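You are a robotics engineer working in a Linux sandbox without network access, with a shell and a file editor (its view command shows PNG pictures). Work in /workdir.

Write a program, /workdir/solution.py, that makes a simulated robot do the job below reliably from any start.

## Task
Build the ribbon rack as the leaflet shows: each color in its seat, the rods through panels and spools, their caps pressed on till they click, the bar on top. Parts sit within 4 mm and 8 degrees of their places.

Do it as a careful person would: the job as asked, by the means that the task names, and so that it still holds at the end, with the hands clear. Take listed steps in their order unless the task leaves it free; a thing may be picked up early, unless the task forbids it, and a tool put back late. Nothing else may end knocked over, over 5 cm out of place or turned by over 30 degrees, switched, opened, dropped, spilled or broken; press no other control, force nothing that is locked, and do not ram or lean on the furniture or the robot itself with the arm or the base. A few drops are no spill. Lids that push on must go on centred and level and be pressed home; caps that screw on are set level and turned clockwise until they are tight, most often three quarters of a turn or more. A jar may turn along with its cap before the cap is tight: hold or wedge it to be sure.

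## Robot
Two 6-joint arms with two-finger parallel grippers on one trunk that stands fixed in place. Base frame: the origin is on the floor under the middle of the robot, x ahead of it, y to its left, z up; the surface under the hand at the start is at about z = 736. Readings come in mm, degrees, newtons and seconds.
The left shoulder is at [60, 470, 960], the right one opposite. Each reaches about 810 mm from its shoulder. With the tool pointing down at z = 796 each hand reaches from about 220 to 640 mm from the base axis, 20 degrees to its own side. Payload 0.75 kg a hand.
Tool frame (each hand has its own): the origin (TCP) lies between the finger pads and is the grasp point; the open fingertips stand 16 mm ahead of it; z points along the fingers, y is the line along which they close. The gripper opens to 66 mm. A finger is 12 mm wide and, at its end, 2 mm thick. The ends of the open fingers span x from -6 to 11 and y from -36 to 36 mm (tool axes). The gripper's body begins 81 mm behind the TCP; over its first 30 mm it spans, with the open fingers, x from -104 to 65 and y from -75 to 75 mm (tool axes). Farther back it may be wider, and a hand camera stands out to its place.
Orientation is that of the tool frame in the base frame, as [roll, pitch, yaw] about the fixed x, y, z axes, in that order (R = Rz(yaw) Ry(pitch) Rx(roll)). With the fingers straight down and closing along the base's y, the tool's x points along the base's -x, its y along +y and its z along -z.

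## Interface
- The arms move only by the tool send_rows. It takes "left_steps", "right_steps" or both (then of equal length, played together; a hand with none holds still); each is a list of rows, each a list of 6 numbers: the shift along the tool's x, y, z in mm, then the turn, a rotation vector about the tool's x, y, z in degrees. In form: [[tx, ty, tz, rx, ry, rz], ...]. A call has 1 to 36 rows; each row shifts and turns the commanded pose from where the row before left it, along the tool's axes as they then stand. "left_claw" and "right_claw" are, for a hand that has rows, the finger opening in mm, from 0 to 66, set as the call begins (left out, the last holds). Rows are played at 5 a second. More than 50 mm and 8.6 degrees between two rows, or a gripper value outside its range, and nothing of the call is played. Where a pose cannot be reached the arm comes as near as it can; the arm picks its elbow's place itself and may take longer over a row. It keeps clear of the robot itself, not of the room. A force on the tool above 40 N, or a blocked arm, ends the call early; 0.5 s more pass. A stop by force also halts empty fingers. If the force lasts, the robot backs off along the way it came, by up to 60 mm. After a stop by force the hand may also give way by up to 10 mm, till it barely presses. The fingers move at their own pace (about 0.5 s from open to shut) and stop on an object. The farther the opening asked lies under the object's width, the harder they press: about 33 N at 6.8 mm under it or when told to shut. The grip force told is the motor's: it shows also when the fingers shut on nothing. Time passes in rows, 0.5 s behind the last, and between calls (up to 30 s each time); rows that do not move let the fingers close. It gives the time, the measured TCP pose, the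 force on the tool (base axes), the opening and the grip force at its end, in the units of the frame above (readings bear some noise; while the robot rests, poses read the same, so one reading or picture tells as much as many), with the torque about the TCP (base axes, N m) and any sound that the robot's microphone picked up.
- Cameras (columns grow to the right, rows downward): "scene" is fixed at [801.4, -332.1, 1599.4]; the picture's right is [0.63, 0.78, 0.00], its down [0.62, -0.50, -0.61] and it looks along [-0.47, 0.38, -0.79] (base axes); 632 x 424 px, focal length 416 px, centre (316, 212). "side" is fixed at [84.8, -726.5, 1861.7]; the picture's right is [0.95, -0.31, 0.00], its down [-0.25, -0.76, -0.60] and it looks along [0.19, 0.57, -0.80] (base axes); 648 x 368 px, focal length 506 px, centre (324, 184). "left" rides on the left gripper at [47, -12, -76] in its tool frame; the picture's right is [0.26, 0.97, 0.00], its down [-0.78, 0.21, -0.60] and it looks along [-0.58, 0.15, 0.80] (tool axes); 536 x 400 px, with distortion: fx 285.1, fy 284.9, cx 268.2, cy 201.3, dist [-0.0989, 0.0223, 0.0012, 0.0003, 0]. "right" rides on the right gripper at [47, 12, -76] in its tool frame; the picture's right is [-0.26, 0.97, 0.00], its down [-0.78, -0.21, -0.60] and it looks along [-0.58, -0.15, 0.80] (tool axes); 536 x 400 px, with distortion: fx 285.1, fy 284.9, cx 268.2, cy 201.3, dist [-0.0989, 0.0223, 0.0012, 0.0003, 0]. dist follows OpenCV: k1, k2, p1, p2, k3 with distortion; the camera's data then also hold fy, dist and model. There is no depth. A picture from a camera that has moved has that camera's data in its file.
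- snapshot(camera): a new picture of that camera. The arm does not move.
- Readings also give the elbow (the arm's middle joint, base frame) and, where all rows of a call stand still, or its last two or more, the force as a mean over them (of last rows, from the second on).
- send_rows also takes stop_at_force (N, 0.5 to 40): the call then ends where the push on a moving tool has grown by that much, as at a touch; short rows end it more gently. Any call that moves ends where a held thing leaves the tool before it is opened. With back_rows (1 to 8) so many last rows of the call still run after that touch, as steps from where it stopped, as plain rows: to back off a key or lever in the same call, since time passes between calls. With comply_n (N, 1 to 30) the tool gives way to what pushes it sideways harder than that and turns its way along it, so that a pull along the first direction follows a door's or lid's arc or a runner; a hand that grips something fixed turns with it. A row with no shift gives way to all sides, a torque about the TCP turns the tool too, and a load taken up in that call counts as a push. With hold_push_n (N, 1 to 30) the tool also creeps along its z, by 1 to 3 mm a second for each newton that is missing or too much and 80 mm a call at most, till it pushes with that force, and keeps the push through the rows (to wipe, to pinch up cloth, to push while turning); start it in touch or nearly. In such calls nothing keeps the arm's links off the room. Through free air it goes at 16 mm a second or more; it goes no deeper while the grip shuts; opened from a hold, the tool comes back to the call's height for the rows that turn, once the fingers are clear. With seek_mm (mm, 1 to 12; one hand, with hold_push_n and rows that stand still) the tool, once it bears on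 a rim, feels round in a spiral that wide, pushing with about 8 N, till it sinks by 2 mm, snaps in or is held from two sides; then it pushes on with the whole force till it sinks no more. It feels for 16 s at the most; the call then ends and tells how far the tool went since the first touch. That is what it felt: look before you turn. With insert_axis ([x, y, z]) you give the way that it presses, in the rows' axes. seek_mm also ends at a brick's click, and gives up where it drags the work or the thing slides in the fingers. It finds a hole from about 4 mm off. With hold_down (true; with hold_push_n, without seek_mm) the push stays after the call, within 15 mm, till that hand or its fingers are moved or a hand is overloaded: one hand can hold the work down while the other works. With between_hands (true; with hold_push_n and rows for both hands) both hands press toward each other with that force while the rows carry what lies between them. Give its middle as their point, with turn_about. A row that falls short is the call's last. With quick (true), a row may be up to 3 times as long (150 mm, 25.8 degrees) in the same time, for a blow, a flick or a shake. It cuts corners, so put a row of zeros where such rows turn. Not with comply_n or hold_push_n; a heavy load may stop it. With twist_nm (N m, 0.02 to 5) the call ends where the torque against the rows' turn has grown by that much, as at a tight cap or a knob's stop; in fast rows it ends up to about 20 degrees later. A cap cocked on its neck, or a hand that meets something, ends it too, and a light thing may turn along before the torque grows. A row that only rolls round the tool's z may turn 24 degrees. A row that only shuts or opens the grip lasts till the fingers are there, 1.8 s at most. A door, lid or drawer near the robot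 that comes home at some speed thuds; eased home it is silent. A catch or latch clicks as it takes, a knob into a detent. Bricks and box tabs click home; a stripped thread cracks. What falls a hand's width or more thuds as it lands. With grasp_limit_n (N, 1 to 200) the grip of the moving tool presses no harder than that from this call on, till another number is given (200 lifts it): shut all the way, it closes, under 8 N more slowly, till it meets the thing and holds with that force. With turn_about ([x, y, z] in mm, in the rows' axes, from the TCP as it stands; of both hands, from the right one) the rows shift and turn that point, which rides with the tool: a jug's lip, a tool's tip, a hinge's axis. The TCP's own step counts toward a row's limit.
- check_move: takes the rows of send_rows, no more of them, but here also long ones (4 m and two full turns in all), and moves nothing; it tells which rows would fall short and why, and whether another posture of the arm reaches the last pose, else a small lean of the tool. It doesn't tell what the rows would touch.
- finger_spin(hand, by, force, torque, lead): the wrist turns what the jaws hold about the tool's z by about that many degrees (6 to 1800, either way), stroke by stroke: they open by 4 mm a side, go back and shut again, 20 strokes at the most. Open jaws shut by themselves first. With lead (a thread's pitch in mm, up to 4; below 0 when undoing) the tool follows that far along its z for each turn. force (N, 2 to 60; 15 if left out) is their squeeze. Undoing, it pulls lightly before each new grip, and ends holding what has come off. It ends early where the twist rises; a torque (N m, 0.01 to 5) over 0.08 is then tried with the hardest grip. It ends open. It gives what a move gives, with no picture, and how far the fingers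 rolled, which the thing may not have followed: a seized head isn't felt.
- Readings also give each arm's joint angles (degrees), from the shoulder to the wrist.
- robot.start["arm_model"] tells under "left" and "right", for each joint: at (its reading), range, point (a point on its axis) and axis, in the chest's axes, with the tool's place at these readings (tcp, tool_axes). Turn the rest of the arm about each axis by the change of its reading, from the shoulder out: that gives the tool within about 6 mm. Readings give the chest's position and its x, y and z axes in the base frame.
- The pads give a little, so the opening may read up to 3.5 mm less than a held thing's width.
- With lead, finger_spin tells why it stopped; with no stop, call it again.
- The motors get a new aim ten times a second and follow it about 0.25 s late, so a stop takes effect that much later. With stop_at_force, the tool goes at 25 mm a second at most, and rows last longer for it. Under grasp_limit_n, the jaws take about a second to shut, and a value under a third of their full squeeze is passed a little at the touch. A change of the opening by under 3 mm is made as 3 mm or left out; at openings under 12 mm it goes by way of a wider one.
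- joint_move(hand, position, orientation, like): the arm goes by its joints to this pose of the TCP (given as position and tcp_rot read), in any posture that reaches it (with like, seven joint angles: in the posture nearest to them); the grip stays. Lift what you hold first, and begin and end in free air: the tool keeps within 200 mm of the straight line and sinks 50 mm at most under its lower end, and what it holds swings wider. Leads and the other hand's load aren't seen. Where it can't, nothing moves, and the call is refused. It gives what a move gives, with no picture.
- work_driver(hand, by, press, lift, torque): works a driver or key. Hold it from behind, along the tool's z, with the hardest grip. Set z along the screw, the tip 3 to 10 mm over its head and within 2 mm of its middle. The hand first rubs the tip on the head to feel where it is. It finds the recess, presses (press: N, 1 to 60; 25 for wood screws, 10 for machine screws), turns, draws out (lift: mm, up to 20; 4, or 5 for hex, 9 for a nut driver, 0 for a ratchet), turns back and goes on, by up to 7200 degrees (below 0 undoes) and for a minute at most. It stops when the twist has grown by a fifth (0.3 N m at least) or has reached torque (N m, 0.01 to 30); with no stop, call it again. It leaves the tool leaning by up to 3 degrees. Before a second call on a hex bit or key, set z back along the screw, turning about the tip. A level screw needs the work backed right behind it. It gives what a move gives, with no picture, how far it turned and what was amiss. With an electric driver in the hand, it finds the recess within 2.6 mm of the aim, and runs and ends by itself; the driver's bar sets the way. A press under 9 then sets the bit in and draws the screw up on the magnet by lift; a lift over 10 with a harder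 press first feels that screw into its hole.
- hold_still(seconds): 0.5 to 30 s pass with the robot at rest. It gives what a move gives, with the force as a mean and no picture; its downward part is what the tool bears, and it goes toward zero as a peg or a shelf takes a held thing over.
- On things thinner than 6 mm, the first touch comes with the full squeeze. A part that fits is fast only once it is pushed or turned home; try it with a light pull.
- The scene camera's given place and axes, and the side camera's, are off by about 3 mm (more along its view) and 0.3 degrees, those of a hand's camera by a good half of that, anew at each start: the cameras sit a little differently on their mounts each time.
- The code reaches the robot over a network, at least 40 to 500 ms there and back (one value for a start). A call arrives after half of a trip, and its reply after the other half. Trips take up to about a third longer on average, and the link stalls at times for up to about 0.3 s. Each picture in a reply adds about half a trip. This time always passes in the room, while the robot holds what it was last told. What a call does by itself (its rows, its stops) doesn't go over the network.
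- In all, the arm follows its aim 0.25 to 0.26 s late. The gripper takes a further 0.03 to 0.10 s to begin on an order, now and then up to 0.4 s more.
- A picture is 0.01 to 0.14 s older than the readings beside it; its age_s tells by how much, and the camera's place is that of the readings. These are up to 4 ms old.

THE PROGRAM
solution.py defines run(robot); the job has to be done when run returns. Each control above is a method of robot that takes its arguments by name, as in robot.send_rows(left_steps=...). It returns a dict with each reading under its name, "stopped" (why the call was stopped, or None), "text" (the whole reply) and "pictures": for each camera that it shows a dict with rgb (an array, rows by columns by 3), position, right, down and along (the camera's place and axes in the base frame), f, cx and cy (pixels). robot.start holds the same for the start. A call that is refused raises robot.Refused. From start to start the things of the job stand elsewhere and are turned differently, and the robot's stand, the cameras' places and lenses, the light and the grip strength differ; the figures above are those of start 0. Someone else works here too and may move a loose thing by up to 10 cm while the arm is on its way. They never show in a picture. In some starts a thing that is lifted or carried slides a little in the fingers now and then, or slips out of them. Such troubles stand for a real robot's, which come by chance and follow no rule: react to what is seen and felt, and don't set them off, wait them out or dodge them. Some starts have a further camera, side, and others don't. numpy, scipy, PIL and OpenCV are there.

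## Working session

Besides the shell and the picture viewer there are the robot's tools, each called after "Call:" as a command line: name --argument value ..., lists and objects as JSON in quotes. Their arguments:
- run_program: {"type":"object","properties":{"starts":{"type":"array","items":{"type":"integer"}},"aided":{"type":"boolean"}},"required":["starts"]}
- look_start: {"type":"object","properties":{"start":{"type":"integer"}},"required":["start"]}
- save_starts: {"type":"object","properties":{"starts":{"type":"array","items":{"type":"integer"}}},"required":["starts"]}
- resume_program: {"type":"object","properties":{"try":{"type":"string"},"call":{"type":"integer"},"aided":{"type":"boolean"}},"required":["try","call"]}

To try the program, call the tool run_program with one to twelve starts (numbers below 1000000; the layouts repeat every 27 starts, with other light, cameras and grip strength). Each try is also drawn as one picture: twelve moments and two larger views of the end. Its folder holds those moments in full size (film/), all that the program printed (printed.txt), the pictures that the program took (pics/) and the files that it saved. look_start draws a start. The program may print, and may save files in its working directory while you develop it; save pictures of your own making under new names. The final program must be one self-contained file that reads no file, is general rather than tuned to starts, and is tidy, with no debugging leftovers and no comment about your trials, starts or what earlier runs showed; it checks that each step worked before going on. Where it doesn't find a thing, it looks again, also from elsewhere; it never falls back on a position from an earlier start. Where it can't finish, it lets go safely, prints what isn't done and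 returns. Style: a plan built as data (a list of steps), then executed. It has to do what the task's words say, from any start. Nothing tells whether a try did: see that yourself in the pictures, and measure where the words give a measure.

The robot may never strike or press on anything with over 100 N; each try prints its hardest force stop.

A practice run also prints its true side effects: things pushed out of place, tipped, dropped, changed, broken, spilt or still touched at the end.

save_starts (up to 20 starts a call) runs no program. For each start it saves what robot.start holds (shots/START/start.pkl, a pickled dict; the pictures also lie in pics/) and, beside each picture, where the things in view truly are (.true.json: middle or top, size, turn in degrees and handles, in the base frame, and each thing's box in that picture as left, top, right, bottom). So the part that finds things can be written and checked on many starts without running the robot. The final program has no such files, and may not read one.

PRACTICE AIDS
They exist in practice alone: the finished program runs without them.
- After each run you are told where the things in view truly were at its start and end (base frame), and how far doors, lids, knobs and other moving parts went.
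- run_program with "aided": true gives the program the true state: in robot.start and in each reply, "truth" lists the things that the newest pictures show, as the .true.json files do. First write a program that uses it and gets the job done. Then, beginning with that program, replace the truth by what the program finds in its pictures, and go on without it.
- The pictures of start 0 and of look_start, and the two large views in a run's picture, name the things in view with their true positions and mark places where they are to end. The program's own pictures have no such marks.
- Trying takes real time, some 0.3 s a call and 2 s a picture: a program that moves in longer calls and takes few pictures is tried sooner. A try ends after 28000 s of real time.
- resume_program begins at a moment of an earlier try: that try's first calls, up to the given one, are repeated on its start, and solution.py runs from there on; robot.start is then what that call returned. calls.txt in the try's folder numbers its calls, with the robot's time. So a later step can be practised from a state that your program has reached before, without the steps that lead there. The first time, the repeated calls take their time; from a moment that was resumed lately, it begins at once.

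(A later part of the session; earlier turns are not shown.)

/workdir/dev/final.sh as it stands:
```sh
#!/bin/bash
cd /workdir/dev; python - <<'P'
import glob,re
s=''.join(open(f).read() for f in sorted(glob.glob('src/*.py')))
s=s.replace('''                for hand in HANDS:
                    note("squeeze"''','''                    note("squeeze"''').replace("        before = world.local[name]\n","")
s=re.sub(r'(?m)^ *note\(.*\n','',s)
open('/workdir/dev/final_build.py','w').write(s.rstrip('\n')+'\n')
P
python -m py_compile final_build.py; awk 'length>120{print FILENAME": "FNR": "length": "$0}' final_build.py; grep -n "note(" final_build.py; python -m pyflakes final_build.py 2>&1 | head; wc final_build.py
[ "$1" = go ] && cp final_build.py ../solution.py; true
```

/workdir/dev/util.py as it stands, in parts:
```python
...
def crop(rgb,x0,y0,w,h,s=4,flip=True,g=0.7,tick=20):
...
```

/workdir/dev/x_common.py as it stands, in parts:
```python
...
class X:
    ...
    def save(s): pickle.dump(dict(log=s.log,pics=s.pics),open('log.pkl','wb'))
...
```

```bash
cd /workdir/dev && ./final.sh go && diff ../runs/052_start105/solution.py ../solution.py
```

```text
python3.13: No module named pyflakes
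  2080  12981 110658 final_build.py
1286c1286,1287
< SLIDE, FAR_SLIDE = play((4, 0.5, 4), (3, 8, 3)), play((11, 0.3, 11), (1, 13, 1))  # between the fingers
---
> PADS = shift(z=10)  # where the fingers hold a part
> SLIDE, FAR_SLIDE = play((4, 0.5, 4), (3, 8, 3)), play((11, 0.3, 11), (1, 13, 1))  # between the pads
1406c1407
<         pads = self.world.pose(hand, name) @ shift(z=10)
---
>         pads = self.world.pose(hand, name) @ PADS
1418,1422c1419,1423
<     def fit_tilt(self, sight, name):
<         """Fits a held part anew, from many tilts about the line along which the fingers close."""
<         pads, angles = self.world.pose(self.world.parent[name], name) @ shift(z=10), np.linspace(-12, 12, 21)
<         fits = [sight.tried_fit(self.world, name, play(0.7, 0.7), pads, play(0, angle * Y)) for angle in angles]
<         best = np.argmax([fit.match for fit in fits] - 0.004 * np.abs(angles))
---
>     def fit_sweep(self, sight, name, most, spread, about=np.eye(4)):
>         """Fits a part anew from many poses, up to a step (in the axes of a pose) to either side."""
>         shares = np.linspace(-1, 1, 21)
>         fits = [sight.tried_fit(self.world, name, spread, about, share * most) for share in shares]
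>         best = np.argmax([fit.match for fit in fits] - 0.05 * np.abs(shares))
1524a1526
> TABLE_RISK = dict(cap=3, base=3, bar=0)  # the kinds of parts that can wait on the bare table
1601,1602c1603,1604
<         if kind in ("cap", "bar", "base"):
<             places += self.table_places(name, grid((300, -120), (520, 150), 52), (-135, -90, -45), risk=3)
---
>         if kind in TABLE_RISK:
>             places += self.table_places(name, grid((300, -120), (520, 150), 52), (-135, -90, -45), TABLE_RISK[kind])
1838c1840
<                 self.fit_tilt(sight, name)
---
>                 self.fit_sweep(sight, name, play(0, 12 * Y), play(0.7, 0.7), world.pose(hand, name) @ PADS)
1889c1891,1892
<             self.insist(sight, name, play((3, 0.4, 0.4), 0.2), play((10, 0.6, 0.6), 0.3))
---
>             self.fit_sweep(sight, name, play(25 * X, 0), play((1.5, 1.4, 0.6), 0))
>             self.insist(sight, name, play(0, 0.2), play((4, 2, 1), 0.3))
```

```bash
cd /workdir && cmp dev/final_build.py solution.py && echo built && ls runs | tail -3
```

```text
built
052_start125
052_start126
052_start127
```

Call:
run_program --starts '[128,129,130,131,132,133,134,135,136,137,138,139]'

```text
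start 128: the program ran to its end; ended at 1094 s after 578 calls; force stops 0; side effects: none; picture: runs/053_start128/film.png
truly, at the start (base frame, mm): oak rack base middle [424.0, 30.0, 758.0], turned -88.0 degrees; red ribbon spool middle [280.0, 168.0, 771.0], turned -177.0 degrees; orange ribbon spool middle [312.0, -249.0, 771.0], turned -173.0 degrees; yellow ribbon spool middle [274.0, 272.0, 771.0], turned -177.0 degrees; green ribbon spool middle [299.0, -146.0, 771.0], turned -173.0 degrees; blue ribbon spool middle [325.0, -353.0, 771.0], turned -173.0 degrees; purple ribbon spool middle [283.0, 116.0, 771.0], turned -177.0 degrees; pink ribbon spool middle [318.0, -301.0, 771.0], turned -173.0 degrees; teal ribbon spool middle [271.0, 324.0, 771.0], turned -177.0 degrees; brown ribbon spool middle [305.0, -198.0, 771.0], turned -173.0 degrees; black ribbon spool middle [277.0, 220.0, 771.0], turned -177.0 degrees; white end panel middle [483.0, -126.0, 794.0], turned -83.0 degrees; white end panel middle [489.0, -175.0, 794.0], turned -83.0 degrees; wooden rod middle [496.0, 266.0, 762.0], turned -179.0 degrees; wooden rod middle [548.0, 267.0, 762.0], turned -179.0 degrees; oak tie bar middle [606.0, -26.0, 751.0], turned -84.0 degrees
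truly, at the end (base frame, mm): oak rack base middle [424.0, 30.0, 758.0], turned -88.0 degrees; red ribbon spool middle [386.0, 81.0, 783.0], turned -178.0 degrees; orange ribbon spool middle [388.0, 55.0, 783.0], turned 2.0 degrees; yellow ribbon spool middle [388.0, 29.0, 783.0], turned -178.0 degrees; green ribbon spool middle [389.0, 2.0, 783.0], turned 2.0 degrees; blue ribbon spool middle [391.0, -24.0, 783.0], turned 2.0 degrees; purple ribbon spool middle [459.0, 84.0, 783.0], turned 2.0 degrees; pink ribbon spool middle [459.0, 58.0, 783.0], turned 2.0 degrees; teal ribbon spool middle [460.0, 31.0, 783.0], turned -178.0 degrees; brown ribbon spool middle [461.0, 5.0, 783.0], turned 2.0 degrees; black ribbon spool middle [463.0, -21.0, 783.0], turned 2.0 degrees; white end panel middle [421.0, 106.0, 794.0], turned -88.0 degrees; white end panel middle [428.0, -45.0, 794.0], turned -88.0 degrees; wooden rod middle [389.0, 34.0, 782.0], turned -177.0 degrees; wooden rod middle [460.0, 37.0, 782.0], turned -177.0 degrees; oak tie bar middle [425.0, 31.0, 831.0], turned -87.0 degrees
Trouble with the bar: the bar does not go in
The rack is built.

start 129: the program ran to its end; ended at 1012 s after 577 calls; force stops 0; side effects: none; picture: runs/053_start129/film.png
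truly, at the start (base frame, mm): oak rack base middle [509.0, 64.0, 752.0], turned -81.0 degrees; red ribbon spool middle [293.0, 72.0, 765.0], turned -171.0 degrees; orange ribbon spool middle [413.0, -178.0, 765.0], turned -173.0 degrees; yellow ribbon spool middle [277.0, 175.0, 765.0], turned -171.0 degrees; green ribbon spool middle [400.0, -75.0, 765.0], turned -173.0 degrees; blue ribbon spool middle [426.0, -281.0, 765.0], turned -173.0 degrees; purple ribbon spool middle [301.0, 20.0, 765.0], turned -171.0 degrees; pink ribbon spool middle [419.0, -229.0, 765.0], turned -173.0 degrees; teal ribbon spool middle [269.0, 226.0, 765.0], turned -171.0 degrees; brown ribbon spool middle [406.0, -126.0, 765.0], turned -173.0 degrees; black ribbon spool middle [285.0, 123.0, 765.0], turned -171.0 degrees; white end panel middle [538.0, -108.0, 788.0], turned -60.0 degrees; white end panel middle [564.0, -151.0, 788.0], turned -60.0 degrees; wooden rod middle [501.0, 366.0, 756.0], turned -175.0 degrees; wooden rod middle [553.0, 370.0, 756.0], turned -175.0 degrees; oak tie bar middle [386.0, 274.0, 745.0], turned -117.0 degrees
truly, at the end (base frame, mm): oak rack base middle [509.0, 64.0, 752.0], turned -81.0 degrees; red ribbon spool middle [466.0, 110.0, 777.0], turned 9.0 degrees; orange ribbon spool middle [470.0, 84.0, 777.0], turned 9.0 degrees; yellow ribbon spool middle [474.0, 58.0, 777.0], turned 9.0 degrees; green ribbon spool middle [478.0, 32.0, 777.0], turned -171.0 degrees; blue ribbon spool middle [481.0, 6.0, 777.0], turned 9.0 degrees; purple ribbon spool middle [537.0, 122.0, 777.0], turned 9.0 degrees; pink ribbon spool middle [541.0, 95.0, 777.0], turned -170.0 degrees; teal ribbon spool middle [545.0, 69.0, 778.0], turned -172.0 degrees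; brown ribbon spool middle [548.0, 43.0, 777.0], turned -171.0 degrees; black ribbon spool middle [553.0, 17.0, 778.0], turned 9.0 degrees; white end panel middle [497.0, 138.0, 788.0], turned -81.0 degrees; white end panel middle [520.0, -11.0, 788.0], turned -81.0 degrees; wooden rod middle [471.0, 61.0, 776.0], turned -171.0 degrees; wooden rod middle [544.0, 73.0, 776.0], turned -172.0 degrees; oak tie bar middle [508.0, 62.0, 825.0], turned -81.0 degrees
The rack is built.

start 130: the program ran to its end; ended at 908 s after 515 calls; force stops 0; side effects: none; picture: runs/053_start130/film.png
truly, at the start (base frame, mm): oak rack base middle [438.0, 82.0, 762.0], turned -82.0 degrees; red ribbon spool middle [281.0, 126.0, 775.0], turned 177.0 degrees; orange ribbon spool middle [328.0, -194.0, 775.0], turned -172.0 degrees; yellow ribbon spool middle [286.0, 229.0, 775.0], turned 177.0 degrees; green ribbon spool middle [313.0, -91.0, 775.0], turned -172.0 degrees; blue ribbon spool middle [342.0, -297.0, 775.0], turned -172.0 degrees; purple ribbon spool middle [278.0, 74.0, 775.0], turned 177.0 degrees; pink ribbon spool middle [335.0, -245.0, 775.0], turned -172.0 degrees; teal ribbon spool middle [288.0, 281.0, 775.0], turned 177.0 degrees; brown ribbon spool middle [320.0, -142.0, 775.0], turned -172.0 degrees; black ribbon spool middle [283.0, 178.0, 775.0], turned 177.0 degrees; white end panel middle [449.0, -105.0, 799.0], turned -67.0 degrees; white end panel middle [469.0, -151.0, 799.0], turned -67.0 degrees; wooden rod middle [406.0, 360.0, 766.0], turned 152.0 degrees; wooden rod middle [452.0, 336.0, 766.0], turned 152.0 degrees; oak tie bar middle [613.0, 110.0, 755.0], turned 89.0 degrees
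truly, at the end (base frame, mm): oak rack base middle [439.0, 83.0, 762.0], turned -83.0 degrees; red ribbon spool middle [396.0, 129.0, 788.0], turned 7.0 degrees; orange ribbon spool middle [399.0, 104.0, 787.0], turned 7.0 degrees; yellow ribbon spool middle [404.0, 78.0, 787.0], turned 7.0 degrees; green ribbon spool middle [406.0, 52.0, 788.0], turned 8.0 degrees; blue ribbon spool middle [409.0, 26.0, 788.0], turned 7.0 degrees; purple ribbon spool middle [468.0, 139.0, 788.0], turned 7.0 degrees; pink ribbon spool middle [472.0, 113.0, 787.0], turned 7.0 degrees; teal ribbon spool middle [475.0, 87.0, 788.0], turned 7.0 degrees; brown ribbon spool middle [478.0, 61.0, 788.0], turned -173.0 degrees; black ribbon spool middle [482.0, 35.0, 788.0], turned 7.0 degrees; white end panel middle [430.0, 157.0, 799.0], turned -82.0 degrees; white end panel middle [449.0, 8.0, 799.0], turned -83.0 degrees; wooden rod middle [404.0, 81.0, 787.0], turned -173.0 degrees; wooden rod middle [474.0, 91.0, 787.0], turned -173.0 degrees; oak tie bar middle [439.0, 82.0, 835.0], turned 97.0 degrees
The rack is built.

start 131: the program ran to its end; ended at 1230 s after 770 calls; force stops 0; side effects: none; picture: runs/053_start131/film.png
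truly, at the start (base frame, mm): oak rack base middle [427.0, -42.0, 755.0], turned 94.0 degrees; red ribbon spool middle [363.0, 159.0, 768.0], turned -164.0 degrees; orange ribbon spool middle [304.0, -292.0, 768.0], turned -178.0 degrees; yellow ribbon spool middle [334.0, 259.0, 768.0], turned -164.0 degrees; green ribbon spool middle [300.0, -188.0, 768.0], turned -178.0 degrees; blue ribbon spool middle [308.0, -396.0, 768.0], turned -178.0 degrees; purple ribbon spool middle [378.0, 109.0, 768.0], turned -164.0 degrees; pink ribbon spool middle [306.0, -344.0, 768.0], turned -178.0 degrees; teal ribbon spool middle [320.0, 309.0, 768.0], turned -164.0 degrees; brown ribbon spool middle [302.0, -240.0, 768.0], turned -178.0 degrees; black ribbon spool middle [349.0, 209.0, 768.0], turned -164.0 degrees; white end panel middle [426.0, -231.0, 791.0], turned -77.0 degrees; white end panel middle [437.0, -280.0, 791.0], turned -77.0 degrees; wooden rod middle [481.0, 252.0, 759.0], turned 177.0 degrees; wooden rod middle [533.0, 250.0, 759.0], turned 177.0 degrees; oak tie bar middle [591.0, -12.0, 748.0], turned 97.0 degrees
truly, at the end (base frame, mm): oak rack base middle [428.0, -42.0, 755.0], turned 94.0 degrees; red ribbon spool middle [389.0, 7.0, 780.0], turned 4.0 degrees; orange ribbon spool middle [391.0, -20.0, 780.0], turned -176.0 degrees; yellow ribbon spool middle [391.0, -45.0, 780.0], turned 4.0 degrees; green ribbon spool middle [394.0, -71.0, 780.0], turned 4.0 degrees; blue ribbon spool middle [397.0, -98.0, 780.0], turned 4.0 degrees; purple ribbon spool middle [460.0, 12.0, 780.0], turned 4.0 degrees; pink ribbon spool middle [462.0, -14.0, 780.0], turned 4.0 degrees; teal ribbon spool middle [463.0, -40.0, 781.0], turned 4.0 degrees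; brown ribbon spool middle [466.0, -65.0, 780.0], turned 4.0 degrees; black ribbon spool middle [468.0, -92.0, 780.0], turned 4.0 degrees; white end panel middle [434.0, -117.0, 791.0], turned -86.0 degrees; white end panel middle [422.0, 33.0, 791.0], turned 94.0 degrees; wooden rod middle [393.0, -40.0, 780.0], turned -176.0 degrees; wooden rod middle [463.0, -35.0, 780.0], turned -176.0 degrees; oak tie bar middle [428.0, -42.0, 828.0], turned 94.0 degrees
Trouble with the bar: the bar has slid in the fingers
Trouble with the bar: the bar does not go in
Trouble with the bar: the bar does not go in
Trouble with the bar: the bar does not go in
The rack is built.

start 132: the program ran to its end; ended at 2071 s after 614 calls; force stops 0; side effects: none; picture: runs/053_start132/film.png
truly, at the start (base frame, mm): oak rack base middle [487.0, 132.0, 756.0], turned -93.0 degrees; red ribbon spool middle [275.0, 236.0, 769.0], turned -179.0 degrees; orange ribbon spool middle [377.0, -48.0, 769.0], turned -166.0 degrees; yellow ribbon spool middle [273.0, 340.0, 769.0], turned -179.0 degrees; green ribbon spool middle [353.0, 53.0, 769.0], turned -166.0 degrees; blue ribbon spool middle [402.0, -149.0, 769.0], turned -166.0 degrees; purple ribbon spool middle [276.0, 184.0, 769.0], turned -179.0 degrees; pink ribbon spool middle [390.0, -99.0, 769.0], turned -166.0 degrees; teal ribbon spool middle [272.0, 392.0, 769.0], turned -179.0 degrees; brown ribbon spool middle [365.0, 2.0, 769.0], turned -166.0 degrees; black ribbon spool middle [274.0, 288.0, 769.0], turned -179.0 degrees; white end panel middle [493.0, -46.0, 792.0], turned -60.0 degrees; white end panel middle [518.0, -89.0, 792.0], turned -60.0 degrees; wooden rod middle [564.0, 407.0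, 760.0], turned -154.0 degrees; wooden rod middle [610.0, 430.0, 760.0], turned -154.0 degrees; oak tie bar middle [371.0, 385.0, 749.0], turned 86.0 degrees
truly, at the end (base frame, mm): oak rack base middle [487.0, 132.0, 756.0], turned -93.0 degrees; red ribbon spool middle [453.0, 186.0, 782.0], turned 177.0 degrees; orange ribbon spool middle [451.0, 160.0, 781.0], turned 177.0 degrees; yellow ribbon spool middle [451.0, 134.0, 781.0], turned -3.0 degrees; green ribbon spool middle [450.0, 107.0, 781.0], turned -3.0 degrees; blue ribbon spool middle [448.0, 82.0, 781.0], turned -2.0 degrees; purple ribbon spool middle [526.0, 183.0, 781.0], turned -3.0 degrees; pink ribbon spool middle [524.0, 156.0, 782.0], turned 178.0 degrees; teal ribbon spool middle [522.0, 130.0, 781.0], turned 177.0 degrees; brown ribbon spool middle [522.0, 104.0, 781.0], turned 177.0 degrees; black ribbon spool middle [521.0, 78.0, 781.0], turned -2.0 degrees; white end panel middle [438.0, -104.0, 791.0], turned -48.0 degrees; white end panel middle [522.0, -95.0, 793.0], turned -60.0 degrees; wooden rod middle [564.0, 407.0, 760.0], turned -154.0 degrees; wooden rod middle [610.0, 430.0, 760.0], turned -154.0 degrees; oak tie bar middle [371.0, 385.0, 749.0], turned 86.0 degrees
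Trouble with the first panel: a move was cut short: stopped in row 7 (right hand): the held thing left the tool; the commanded pose is now the measured one
Trouble with the first panel: cannot find the first panel
Trouble with the first panel: cannot find the first panel
Trouble with the first panel: cannot find the first panel
Trouble with the first panel: cannot find the first panel
Trouble with the first panel: cannot find the first panel
Trouble with the first panel: cannot find the first panel
Trouble with the first panel: cannot find the first panel
Giving up: the first panel is not in its place after 8 attempts. Not in place: first panel, second panel, first rod, second rod, first cap, second cap, bar

start 133: the program ran to its end; ended at 962 s after 493 calls; force stops 0; side effects: none; picture: runs/053_start133/film.png
truly, at the start (base frame, mm): oak rack base middle [440.0, 20.0, 763.0], turned -99.0 degrees; red ribbon spool middle [358.0, 224.0, 776.0], turned -175.0 degrees; orange ribbon spool middle [322.0, -252.0, 776.0], turned 179.0 degrees; yellow ribbon spool middle [350.0, 328.0, 776.0], turned -175.0 degrees; green ribbon spool middle [323.0, -148.0, 776.0], turned 179.0 degrees; blue ribbon spool middle [321.0, -356.0, 776.0], turned 179.0 degrees; purple ribbon spool middle [363.0, 172.0, 776.0], turned -175.0 degrees; pink ribbon spool middle [321.0, -304.0, 776.0], turned 179.0 degrees; teal ribbon spool middle [346.0, 380.0, 776.0], turned -175.0 degrees; brown ribbon spool middle [323.0, -200.0, 776.0], turned 179.0 degrees; black ribbon spool middle [354.0, 276.0, 776.0], turned -175.0 degrees; white end panel middle [455.0, -152.0, 799.0], turned -80.0 degrees; white end panel middle [464.0, -202.0, 799.0], turned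 -80.0 degrees; wooden rod middle [492.0, 299.0, 767.0], turned -166.0 degrees; wooden rod middle [543.0, 312.0, 767.0], turned -166.0 degrees; oak tie bar middle [612.0, -73.0, 756.0], turned 102.0 degrees
truly, at the end (base frame, mm): oak rack base middle [440.0, 20.0, 763.0], turned -99.0 degrees; red ribbon spool middle [413.0, 78.0, 788.0], turned -9.0 degrees; orange ribbon spool middle [408.0, 52.0, 788.0], turned -9.0 degrees; yellow ribbon spool middle [404.0, 27.0, 788.0], turned -9.0 degrees; green ribbon spool middle [401.0, 0.0, 788.0], turned 172.0 degrees; blue ribbon spool middle [397.0, -26.0, 788.0], turned -9.0 degrees; purple ribbon spool middle [484.0, 67.0, 788.0], turned 172.0 degrees; pink ribbon spool middle [479.0, 41.0, 788.0], turned -9.0 degrees; teal ribbon spool middle [477.0, 15.0, 788.0], turned -9.0 degrees; brown ribbon spool middle [471.0, -10.0, 788.0], turned -9.0 degrees; black ribbon spool middle [467.0, -37.0, 788.0], turned -9.0 degrees; white end panel middle [452.0, 95.0, 799.0], turned -98.0 degrees; white end panel middle [429.0, -54.0, 799.0], turned -99.0 degrees; wooden rod middle [406.0, 29.0, 787.0], turned 171.0 degrees; wooden rod middle [477.0, 19.0, 787.0], turned 171.0 degrees; oak tie bar middle [440.0, 21.0, 836.0], turned 81.0 degrees
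Trouble with the teal spool: something holds the left hand up
The rack is built.

start 134: the program ran to its end; ended at 965 s after 524 calls; force stops 0; side effects: none; picture: runs/053_start134/film.png
truly, at the start (base frame, mm): oak rack base middle [485.0, -38.0, 759.0], turned -80.0 degrees; red ribbon spool middle [281.0, 136.0, 772.0], turned 177.0 degrees; orange ribbon spool middle [308.0, -124.0, 772.0], turned 174.0 degrees; yellow ribbon spool middle [286.0, 240.0, 772.0], turned 177.0 degrees; green ribbon spool middle [318.0, -21.0, 772.0], turned 174.0 degrees; blue ribbon spool middle [297.0, -228.0, 772.0], turned 174.0 degrees; purple ribbon spool middle [279.0, 84.0, 772.0], turned 177.0 degrees; pink ribbon spool middle [302.0, -176.0, 772.0], turned 174.0 degrees; teal ribbon spool middle [288.0, 292.0, 772.0], turned 177.0 degrees; brown ribbon spool middle [313.0, -72.0, 772.0], turned 174.0 degrees; black ribbon spool middle [284.0, 188.0, 772.0], turned 177.0 degrees; white end panel middle [498.0, -202.0, 795.0], turned -75.0 degrees; white end panel middle [511.0, -250.0, 795.0], turned -75.0 degrees; wooden rod middle [477.0, 235.0, 763.0], turned -155.0 degrees; wooden rod middle [524.0, 257.0, 763.0], turned -155.0 degrees; oak tie bar middle [588.0, -18.0, 752.0], turned -88.0 degrees
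truly, at the end (base frame, mm): oak rack base middle [485.0, -38.0, 759.0], turned -80.0 degrees; red ribbon spool middle [442.0, 7.0, 784.0], turned 10.0 degrees; orange ribbon spool middle [445.0, -20.0, 784.0], turned -170.0 degrees; yellow ribbon spool middle [450.0, -45.0, 785.0], turned 10.0 degrees; green ribbon spool middle [455.0, -70.0, 784.0], turned 10.0 degrees; blue ribbon spool middle [460.0, -96.0, 784.0], turned 10.0 degrees; purple ribbon spool middle [512.0, 19.0, 785.0], turned 10.0 degrees; pink ribbon spool middle [516.0, -6.0, 784.0], turned 10.0 degrees; teal ribbon spool middle [522.0, -32.0, 784.0], turned 10.0 degrees; brown ribbon spool middle [526.0, -57.0, 785.0], turned 10.0 degrees; black ribbon spool middle [529.0, -84.0, 785.0], turned 10.0 degrees; white end panel middle [473.0, 36.0, 795.0], turned -80.0 degrees; white end panel middle [498.0, -113.0, 795.0], turned -80.0 degrees; wooden rod middle [450.0, -40.0, 784.0], turned -170.0 degrees; wooden rod middle [521.0, -28.0, 784.0], turned -171.0 degrees; oak tie bar middle [485.0, -39.0, 832.0], turned -80.0 degrees
The rack is built.

start 135: the program ran to its end; ended at 866 s after 496 calls; force stops 0; side effects: none; picture: runs/053_start135/film.png
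truly, at the start (base frame, mm): oak rack base middle [413.0, 69.0, 747.0], turned -98.0 degrees; red ribbon spool middle [322.0, 279.0, 760.0], turned -179.0 degrees; orange ribbon spool middle [342.0, -208.0, 760.0], turned -178.0 degrees; yellow ribbon spool middle [321.0, 383.0, 760.0], turned -179.0 degrees; green ribbon spool middle [339.0, -104.0, 760.0], turned -178.0 degrees; blue ribbon spool middle [345.0, -312.0, 760.0], turned -178.0 degrees; purple ribbon spool middle [322.0, 227.0, 760.0], turned -179.0 degrees; pink ribbon spool middle [344.0, -260.0, 760.0], turned -178.0 degrees; teal ribbon spool middle [320.0, 435.0, 760.0], turned -179.0 degrees; brown ribbon spool middle [341.0, -156.0, 760.0], turned -178.0 degrees; black ribbon spool middle [321.0, 331.0, 760.0], turned -179.0 degrees; white end panel middle [454.0, -156.0, 783.0], turned -70.0 degrees; white end panel middle [471.0, -203.0, 783.0], turned -70.0 degrees; wooden rod middle [460.0, 340.0, 751.0], turned -168.0 degrees; wooden rod middle [511.0, 350.0, 751.0], turned -168.0 degrees; oak tie bar middle [545.0, -5.0, 740.0], turned -74.0 degrees
truly, at the end (base frame, mm): oak rack base middle [414.0, 69.0, 747.0], turned -97.0 degrees; red ribbon spool middle [384.0, 125.0, 772.0], turned 173.0 degrees; orange ribbon spool middle [382.0, 100.0, 772.0], turned -7.0 degrees; yellow ribbon spool middle [379.0, 73.0, 772.0], turned 173.0 degrees; green ribbon spool middle [375.0, 47.0, 772.0], turned 173.0 degrees; blue ribbon spool middle [372.0, 22.0, 772.0], turned -7.0 degrees; purple ribbon spool middle [456.0, 116.0, 772.0], turned 173.0 degrees; pink ribbon spool middle [452.0, 91.0, 772.0], turned -7.0 degrees; teal ribbon spool middle [450.0, 65.0, 772.0], turned -7.0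 degrees; brown ribbon spool middle [446.0, 39.0, 772.0], turned -7.0 degrees; black ribbon spool middle [444.0, 12.0, 772.0], turned -7.0 degrees; white end panel middle [424.0, 143.0, 783.0], turned -97.0 degrees; white end panel middle [405.0, -6.0, 783.0], turned -97.0 degrees; wooden rod middle [380.0, 77.0, 771.0], turned 173.0 degrees; wooden rod middle [451.0, 68.0, 771.0], turned 173.0 degrees; oak tie bar middle [415.0, 69.0, 820.0], turned -97.0 degrees
The rack is built.

start 136: the program ran to its end; ended at 1109 s after 522 calls; force stops 0; side effects: none; picture: runs/053_start136/film.png
truly, at the start (base frame, mm): oak rack base middle [467.0, 47.0, 766.0], turned -80.0 degrees; red ribbon spool middle [292.0, 117.0, 779.0], turned -161.0 degrees; orange ribbon spool middle [396.0, -223.0, 779.0], turned 177.0 degrees; yellow ribbon spool middle [257.0, 216.0, 779.0], turned -161.0 degrees; green ribbon spool middle [402.0, -119.0, 779.0], turned 177.0 degrees; blue ribbon spool middle [390.0, -326.0, 779.0], turned 177.0 degrees; purple ribbon spool middle [309.0, 68.0, 779.0], turned -161.0 degrees; pink ribbon spool middle [393.0, -275.0, 779.0], turned 177.0 degrees; teal ribbon spool middle [240.0, 265.0, 779.0], turned -161.0 degrees; brown ribbon spool middle [399.0, -171.0, 779.0], turned 177.0 degrees; black ribbon spool middle [275.0, 167.0, 779.0], turned -161.0 degrees; white end panel middle [539.0, -122.0, 802.0], turned -58.0 degrees; white end panel middle [565.0, -164.0, 802.0], turned -58.0 degrees; wooden rod middle [393.0, 336.0, 770.0], turned -158.0 degrees; wooden rod middle [441.0, 355.0, 770.0], turned -158.0 degrees; oak tie bar middle [587.0, 130.0, 759.0], turned -95.0 degrees
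truly, at the end (base frame, mm): oak rack base middle [467.0, 47.0, 766.0], turned -80.0 degrees; red ribbon spool middle [423.0, 93.0, 791.0], turned 10.0 degrees; orange ribbon spool middle [426.0, 67.0, 791.0], turned 10.0 degrees; yellow ribbon spool middle [431.0, 41.0, 791.0], turned 9.0 degrees; green ribbon spool middle [435.0, 15.0, 791.0], turned 10.0 degrees; blue ribbon spool middle [441.0, -10.0, 791.0], turned 10.0 degrees; purple ribbon spool middle [494.0, 104.0, 791.0], turned 10.0 degrees; pink ribbon spool middle [499.0, 79.0, 791.0], turned 10.0 degrees; teal ribbon spool middle [503.0, 54.0, 791.0], turned -170.0 degrees; brown ribbon spool middle [506.0, 28.0, 791.0], turned 10.0 degrees; black ribbon spool middle [510.0, 1.0, 791.0], turned 10.0 degrees; white end panel middle [455.0, 121.0, 802.0], turned 100.0 degrees; white end panel middle [479.0, -29.0, 802.0], turned -81.0 degrees; wooden rod middle [432.0, 44.0, 790.0], turned -170.0 degrees; wooden rod middle [502.0, 56.0, 790.0], turned 8.0 degrees; oak tie bar middle [467.0, 47.0, 842.0], turned -80.0 degrees
The rack is built.

start 137: the program ran to its end; ended at 881 s after 476 calls; force stops 0; side effects: none; picture: runs/053_start137/film.png
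truly, at the start (base frame, mm): oak rack base middle [515.0, -17.0, 757.0], turned -85.0 degrees; red ribbon spool middle [350.0, 103.0, 770.0], turned -170.0 degrees; orange ribbon spool middle [386.0, -244.0, 770.0], turned 172.0 degrees; yellow ribbon spool middle [332.0, 206.0, 770.0], turned -170.0 degrees; green ribbon spool middle [400.0, -141.0, 770.0], turned 172.0 degrees; blue ribbon spool middle [372.0, -347.0, 770.0], turned 172.0 degrees; purple ribbon spool middle [359.0, 52.0, 770.0], turned -170.0 degrees; pink ribbon spool middle [379.0, -296.0, 770.0], turned 172.0 degrees; teal ribbon spool middle [323.0, 257.0, 770.0], turned -170.0 degrees; brown ribbon spool middle [393.0, -193.0, 770.0], turned 172.0 degrees; black ribbon spool middle [341.0, 155.0, 770.0], turned -170.0 degrees; white end panel middle [534.0, -181.0, 793.0], turned -92.0 degrees; white end panel middle [532.0, -231.0, 793.0], turned -92.0 degrees; wooden rod middle [502.0, 255.0, 761.0], turned -170.0 degrees; wooden rod middle [554.0, 263.0, 761.0], turned -170.0 degrees; oak tie bar middle [640.0, -64.0, 750.0], turned -102.0 degrees
truly, at the end (base frame, mm): oak rack base middle [515.0, -17.0, 757.0], turned -85.0 degrees; red ribbon spool middle [475.0, 32.0, 782.0], turned 5.0 degrees; orange ribbon spool middle [476.0, 6.0, 782.0], turned 5.0 degrees; yellow ribbon spool middle [480.0, -20.0, 782.0], turned 5.0 degrees; green ribbon spool middle [482.0, -46.0, 782.0], turned 5.0 degrees; blue ribbon spool middle [484.0, -73.0, 782.0], turned 5.0 degrees; purple ribbon spool middle [546.0, 37.0, 782.0], turned 5.0 degrees; pink ribbon spool middle [549.0, 12.0, 782.0], turned 5.0 degrees; teal ribbon spool middle [551.0, -14.0, 782.0], turned 5.0 degrees; brown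 ribbon spool middle [553.0, -40.0, 783.0], turned 5.0 degrees; black ribbon spool middle [556.0, -66.0, 782.0], turned 5.0 degrees; white end panel middle [509.0, 58.0, 793.0], turned -85.0 degrees; white end panel middle [521.0, -93.0, 793.0], turned -85.0 degrees; wooden rod middle [478.0, -17.0, 781.0], turned -175.0 degrees; wooden rod middle [551.0, -11.0, 781.0], turned 5.0 degrees; oak tie bar middle [515.0, -17.0, 830.0], turned -85.0 degrees
The rack is built.

start 138: the program ran to its end; ended at 903 s after 455 calls; force stops 0; side effects: none; picture: runs/053_start138/film.png
truly, at the start (base frame, mm): oak rack base middle [381.0, 440.0, 747.0], turned -81.0 degrees; red ribbon spool middle [256.0, 329.0, 760.0], turned -169.0 degrees; orange ribbon spool middle [327.0, 46.0, 760.0], turned 176.0 degrees; yellow ribbon spool middle [236.0, 431.0, 760.0], turned -169.0 degrees; green ribbon spool middle [334.0, 149.0, 760.0], turned 176.0 degrees; blue ribbon spool middle [320.0, -58.0, 760.0], turned 176.0 degrees; purple ribbon spool middle [266.0, 278.0, 760.0], turned -169.0 degrees; pink ribbon spool middle [323.0, -6.0, 760.0], turned 176.0 degrees; teal ribbon spool middle [226.0, 482.0, 760.0], turned -169.0 degrees; brown ribbon spool middle [330.0, 97.0, 760.0], turned 176.0 degrees; black ribbon spool middle [246.0, 380.0, 760.0], turned -169.0 degrees; white end panel middle [534.0, 63.0, 784.0], turned -107.0 degrees; white end panel middle [520.0, 15.0, 784.0], turned -107.0 degrees; wooden rod middle [489.0, 472.0, 751.0], turned -176.0 degrees; wooden rod middle [541.0, 476.0, 751.0], turned -176.0 degrees; oak tie bar middle [498.0, 232.0, 740.0], turned -85.0 degrees
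truly, at the end (base frame, mm): oak rack base middle [375.0, 274.0, 747.0], turned -110.0 degrees; red ribbon spool middle [358.0, 336.0, 773.0], turned -20.0 degrees; orange ribbon spool middle [351.0, 311.0, 773.0], turned -20.0 degrees; yellow ribbon spool middle [341.0, 286.0, 773.0], turned -20.0 degrees; green ribbon spool middle [333.0, 262.0, 773.0], turned -20.0 degrees; blue ribbon spool middle [323.0, 237.0, 773.0], turned 160.0 degrees; purple ribbon spool middle [428.0, 312.0, 773.0], turned -20.0 degrees; pink ribbon spool middle [419.0, 286.0, 773.0], turned -20.0 degrees; teal ribbon spool middle [409.0, 262.0, 773.0], turned -20.0 degrees; brown ribbon spool middle [401.0, 237.0, 773.0], turned -20.0 degrees; black ribbon spool middle [391.0, 213.0, 773.0], turned -20.0 degrees; white end panel middle [350.0, 203.0, 784.0], turned -110.0 degrees; white end panel middle [401.0, 345.0, 784.0], turned 70.0 degrees; wooden rod middle [342.0, 290.0, 772.0], turned 160.0 degrees; wooden rod middle [410.0, 265.0, 772.0], turned 160.0 degrees; oak tie bar middle [376.0, 273.0, 820.0], turned -110.0 degrees
The rack is built.

start 139: the program ran to its end; ended at 1074 s after 505 calls; force stops 0; side effects: none; picture: runs/053_start139/film.png
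truly, at the start (base frame, mm): oak rack base middle [459.0, 25.0, 764.0], turned 117.0 degrees; red ribbon spool middle [289.0, 170.0, 777.0], turned -175.0 degrees; orange ribbon spool middle [339.0, -244.0, 777.0], turned -168.0 degrees; yellow ribbon spool middle [280.0, 274.0, 777.0], turned -175.0 degrees; green ribbon spool middle [318.0, -143.0, 777.0], turned -168.0 degrees; blue ribbon spool middle [361.0, -346.0, 777.0], turned -168.0 degrees; purple ribbon spool middle [293.0, 118.0, 777.0], turned -175.0 degrees; pink ribbon spool middle [350.0, -295.0, 777.0], turned -168.0 degrees; teal ribbon spool middle [276.0, 325.0, 777.0], turned -175.0 degrees; brown ribbon spool middle [328.0, -194.0, 777.0], turned -168.0 degrees; black ribbon spool middle [284.0, 222.0, 777.0], turned -175.0 degrees; white end panel middle [543.0, -212.0, 800.0], turned -112.0 degrees; white end panel middle [524.0, -258.0, 800.0], turned -112.0 degrees; wooden rod middle [426.0, 287.0, 768.0], turned -171.0 degrees; wooden rod middle [477.0, 295.0, 768.0], turned -171.0 degrees; oak tie bar middle [593.0, 72.0, 757.0], turned -80.0 degrees
truly, at the end (base frame, mm): oak rack base middle [460.0, 25.0, 764.0], turned 117.0 degrees; red ribbon spool middle [404.0, 55.0, 789.0], turned -153.0 degrees; orange ribbon spool middle [416.0, 32.0, 789.0], turned 27.0 degrees; yellow ribbon spool middle [428.0, 8.0, 789.0], turned 27.0 degrees; green ribbon spool middle [440.0, -14.0, 789.0], turned 27.0 degrees; blue ribbon spool middle [452.0, -38.0, 789.0], turned 27.0 degrees; purple ribbon spool middle [467.0, 88.0, 789.0], turned 27.0 degrees; pink ribbon spool middle [480.0, 66.0, 789.0], turned 27.0 degrees; teal ribbon spool middle [491.0, 41.0, 789.0], turned 27.0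 degrees; brown ribbon spool middle [503.0, 19.0, 789.0], turned 27.0 degrees; black ribbon spool middle [516.0, -5.0, 789.0], turned 27.0 degrees; white end panel middle [426.0, 92.0, 800.0], turned -63.0 degrees; white end panel middle [494.0, -42.0, 800.0], turned -63.0 degrees; wooden rod middle [427.0, 12.0, 788.0], turned -154.0 degrees; oak tie bar middle [460.0, 25.0, 837.0], turned -63.0 degrees; teal rod cap middle [469.0, -73.0, 788.0], turned 26.0 degrees
The rack is built.
```

View /workdir/runs/053_start136/film.png

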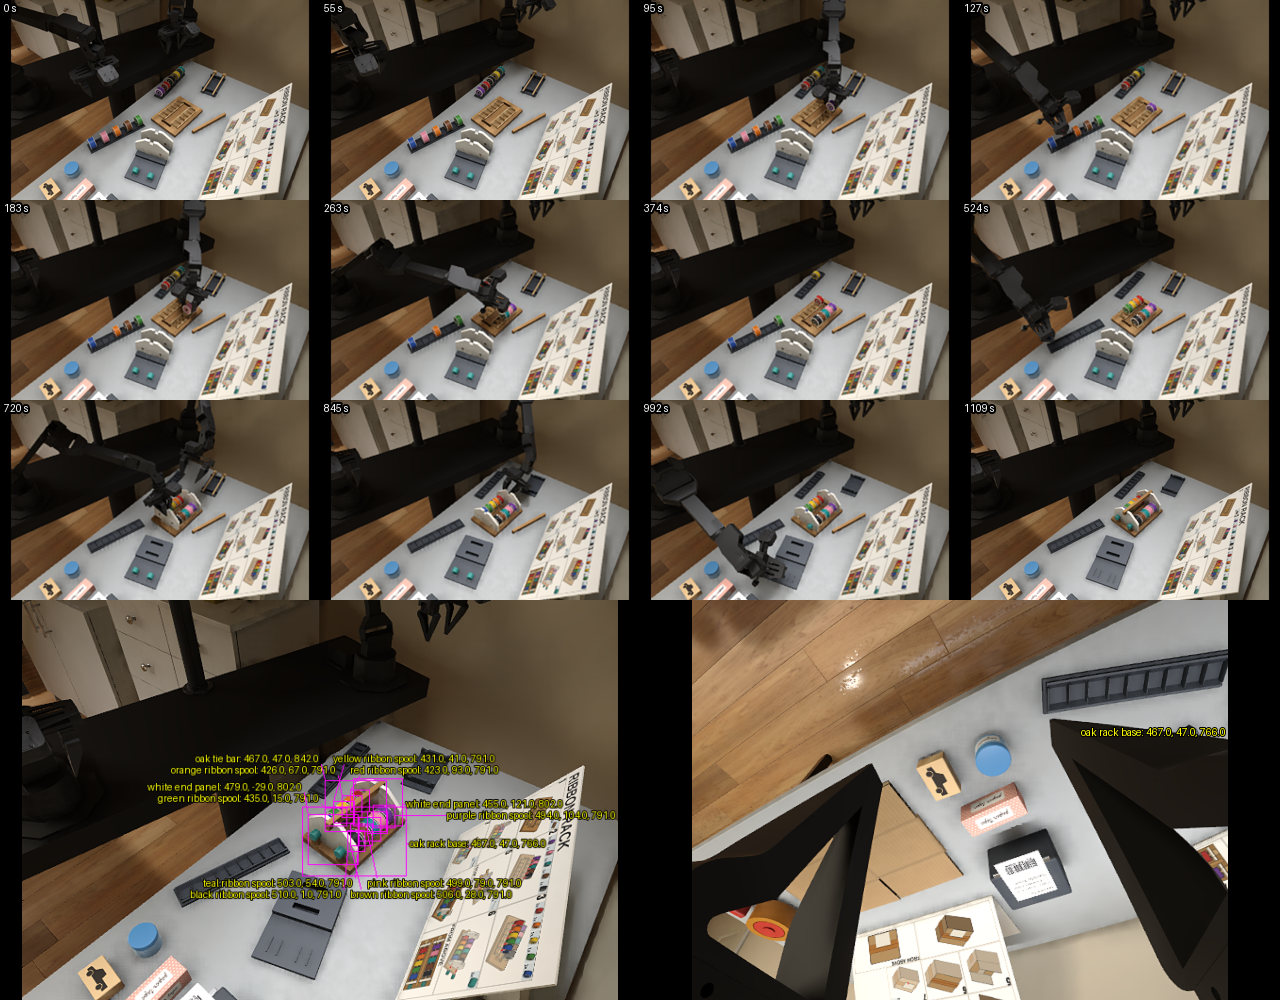

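```bash
cd /workdir && cat dev/snaps.py dev/sheet2.py; python dev/snaps.py 053_start136 480 522; ls runs/053_start136/pics | tail -12; ls runs/053_start136/film
```

```text
import glob,os,re,sys,json
R='/workdir/runs/'+sys.argv[1]
calls=[l.split() for l in open(R+'/calls.txt')]
snaps=[c for c in calls if c[-1]=='snapshot']
pics=sorted((f for f in glob.glob(R+'/pics/*.png') if not os.path.basename(f).startswith('000')),key=lambda f:int(os.path.basename(f).split('_')[0]))
print('; '.join(f"{c[0]} {float(c[1]):.0f}s {os.path.basename(p)[:5]}" for c,p in zip(snaps,pics) if int(sys.argv[2])<=int(c[0])<=int(sys.argv[3])))
import sys,glob
from PIL import Image,ImageDraw
run=sys.argv[1]; fs=[glob.glob(f'/workdir/runs/{run}/pics/{int(n):03d}_*.png')[0] for n in sys.argv[2:]]
cols=3 if len(fs)>4 else 2; W,H=(536,400) if cols==3 else (804,600)
im=Image.new('RGB',(cols*W,H*((len(fs)+cols-1)//cols)))
for i,f in enumerate(fs):
    p=Image.open(f).convert('RGB'); s=min(W/p.width,H/p.height); p=p.resize((int(p.width*s),int(p.height*s)),Image.BICUBIC)
    ImageDraw.Draw(p).text((4,4),f.split('/')[-1],fill=(255,255,0)); im.paste(p,((i%cols)*W,(i//cols)*H))
im.save('/workdir/v/a.png')
482 1022s 531_r; 496 1056s 546_l; 498 1059s 548_l; 502 1067s 552_l; 505 1076s 555_r; 506 1077s 556_l; 508 1080s 558_r; 509 1081s 559_l; 512 1087s 562_r; 513 1088s 563_l; 515 1090s 565_r; 516 1092s 566_l; 520 1099s 570_l
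559_left.json
559_left.png
562_right.json
562_right.png
563_left.json
563_left.png
565_right.json
565_right.png
566_left.json
566_left.png
570_left.json
570_left.png
00_0s.png
01_55s.png
02_95s.png
03_127s.png
04_183s.png
05_263s.png
06_374s.png
07_524s.png
08_720s.png
09_845s.png
10_992s.png
11_1109s.png
```

```bash
cd /workdir && python - <<'E'
from PIL import Image
fs=['558_right','562_right','565_right','570_left']
im=Image.new('RGB',(1400,1040))
for i,f in enumerate(fs):
    p=Image.open(f'runs/053_start136/pics/{f}.png').convert('RGB').rotate(180).crop((88,40,448,308)).resize((700,520),Image.BICUBIC)
    im.paste(p,((i%2)*700,(i//2)*520))
im.save('v/a.png')
E
```

```text
(no output)
```

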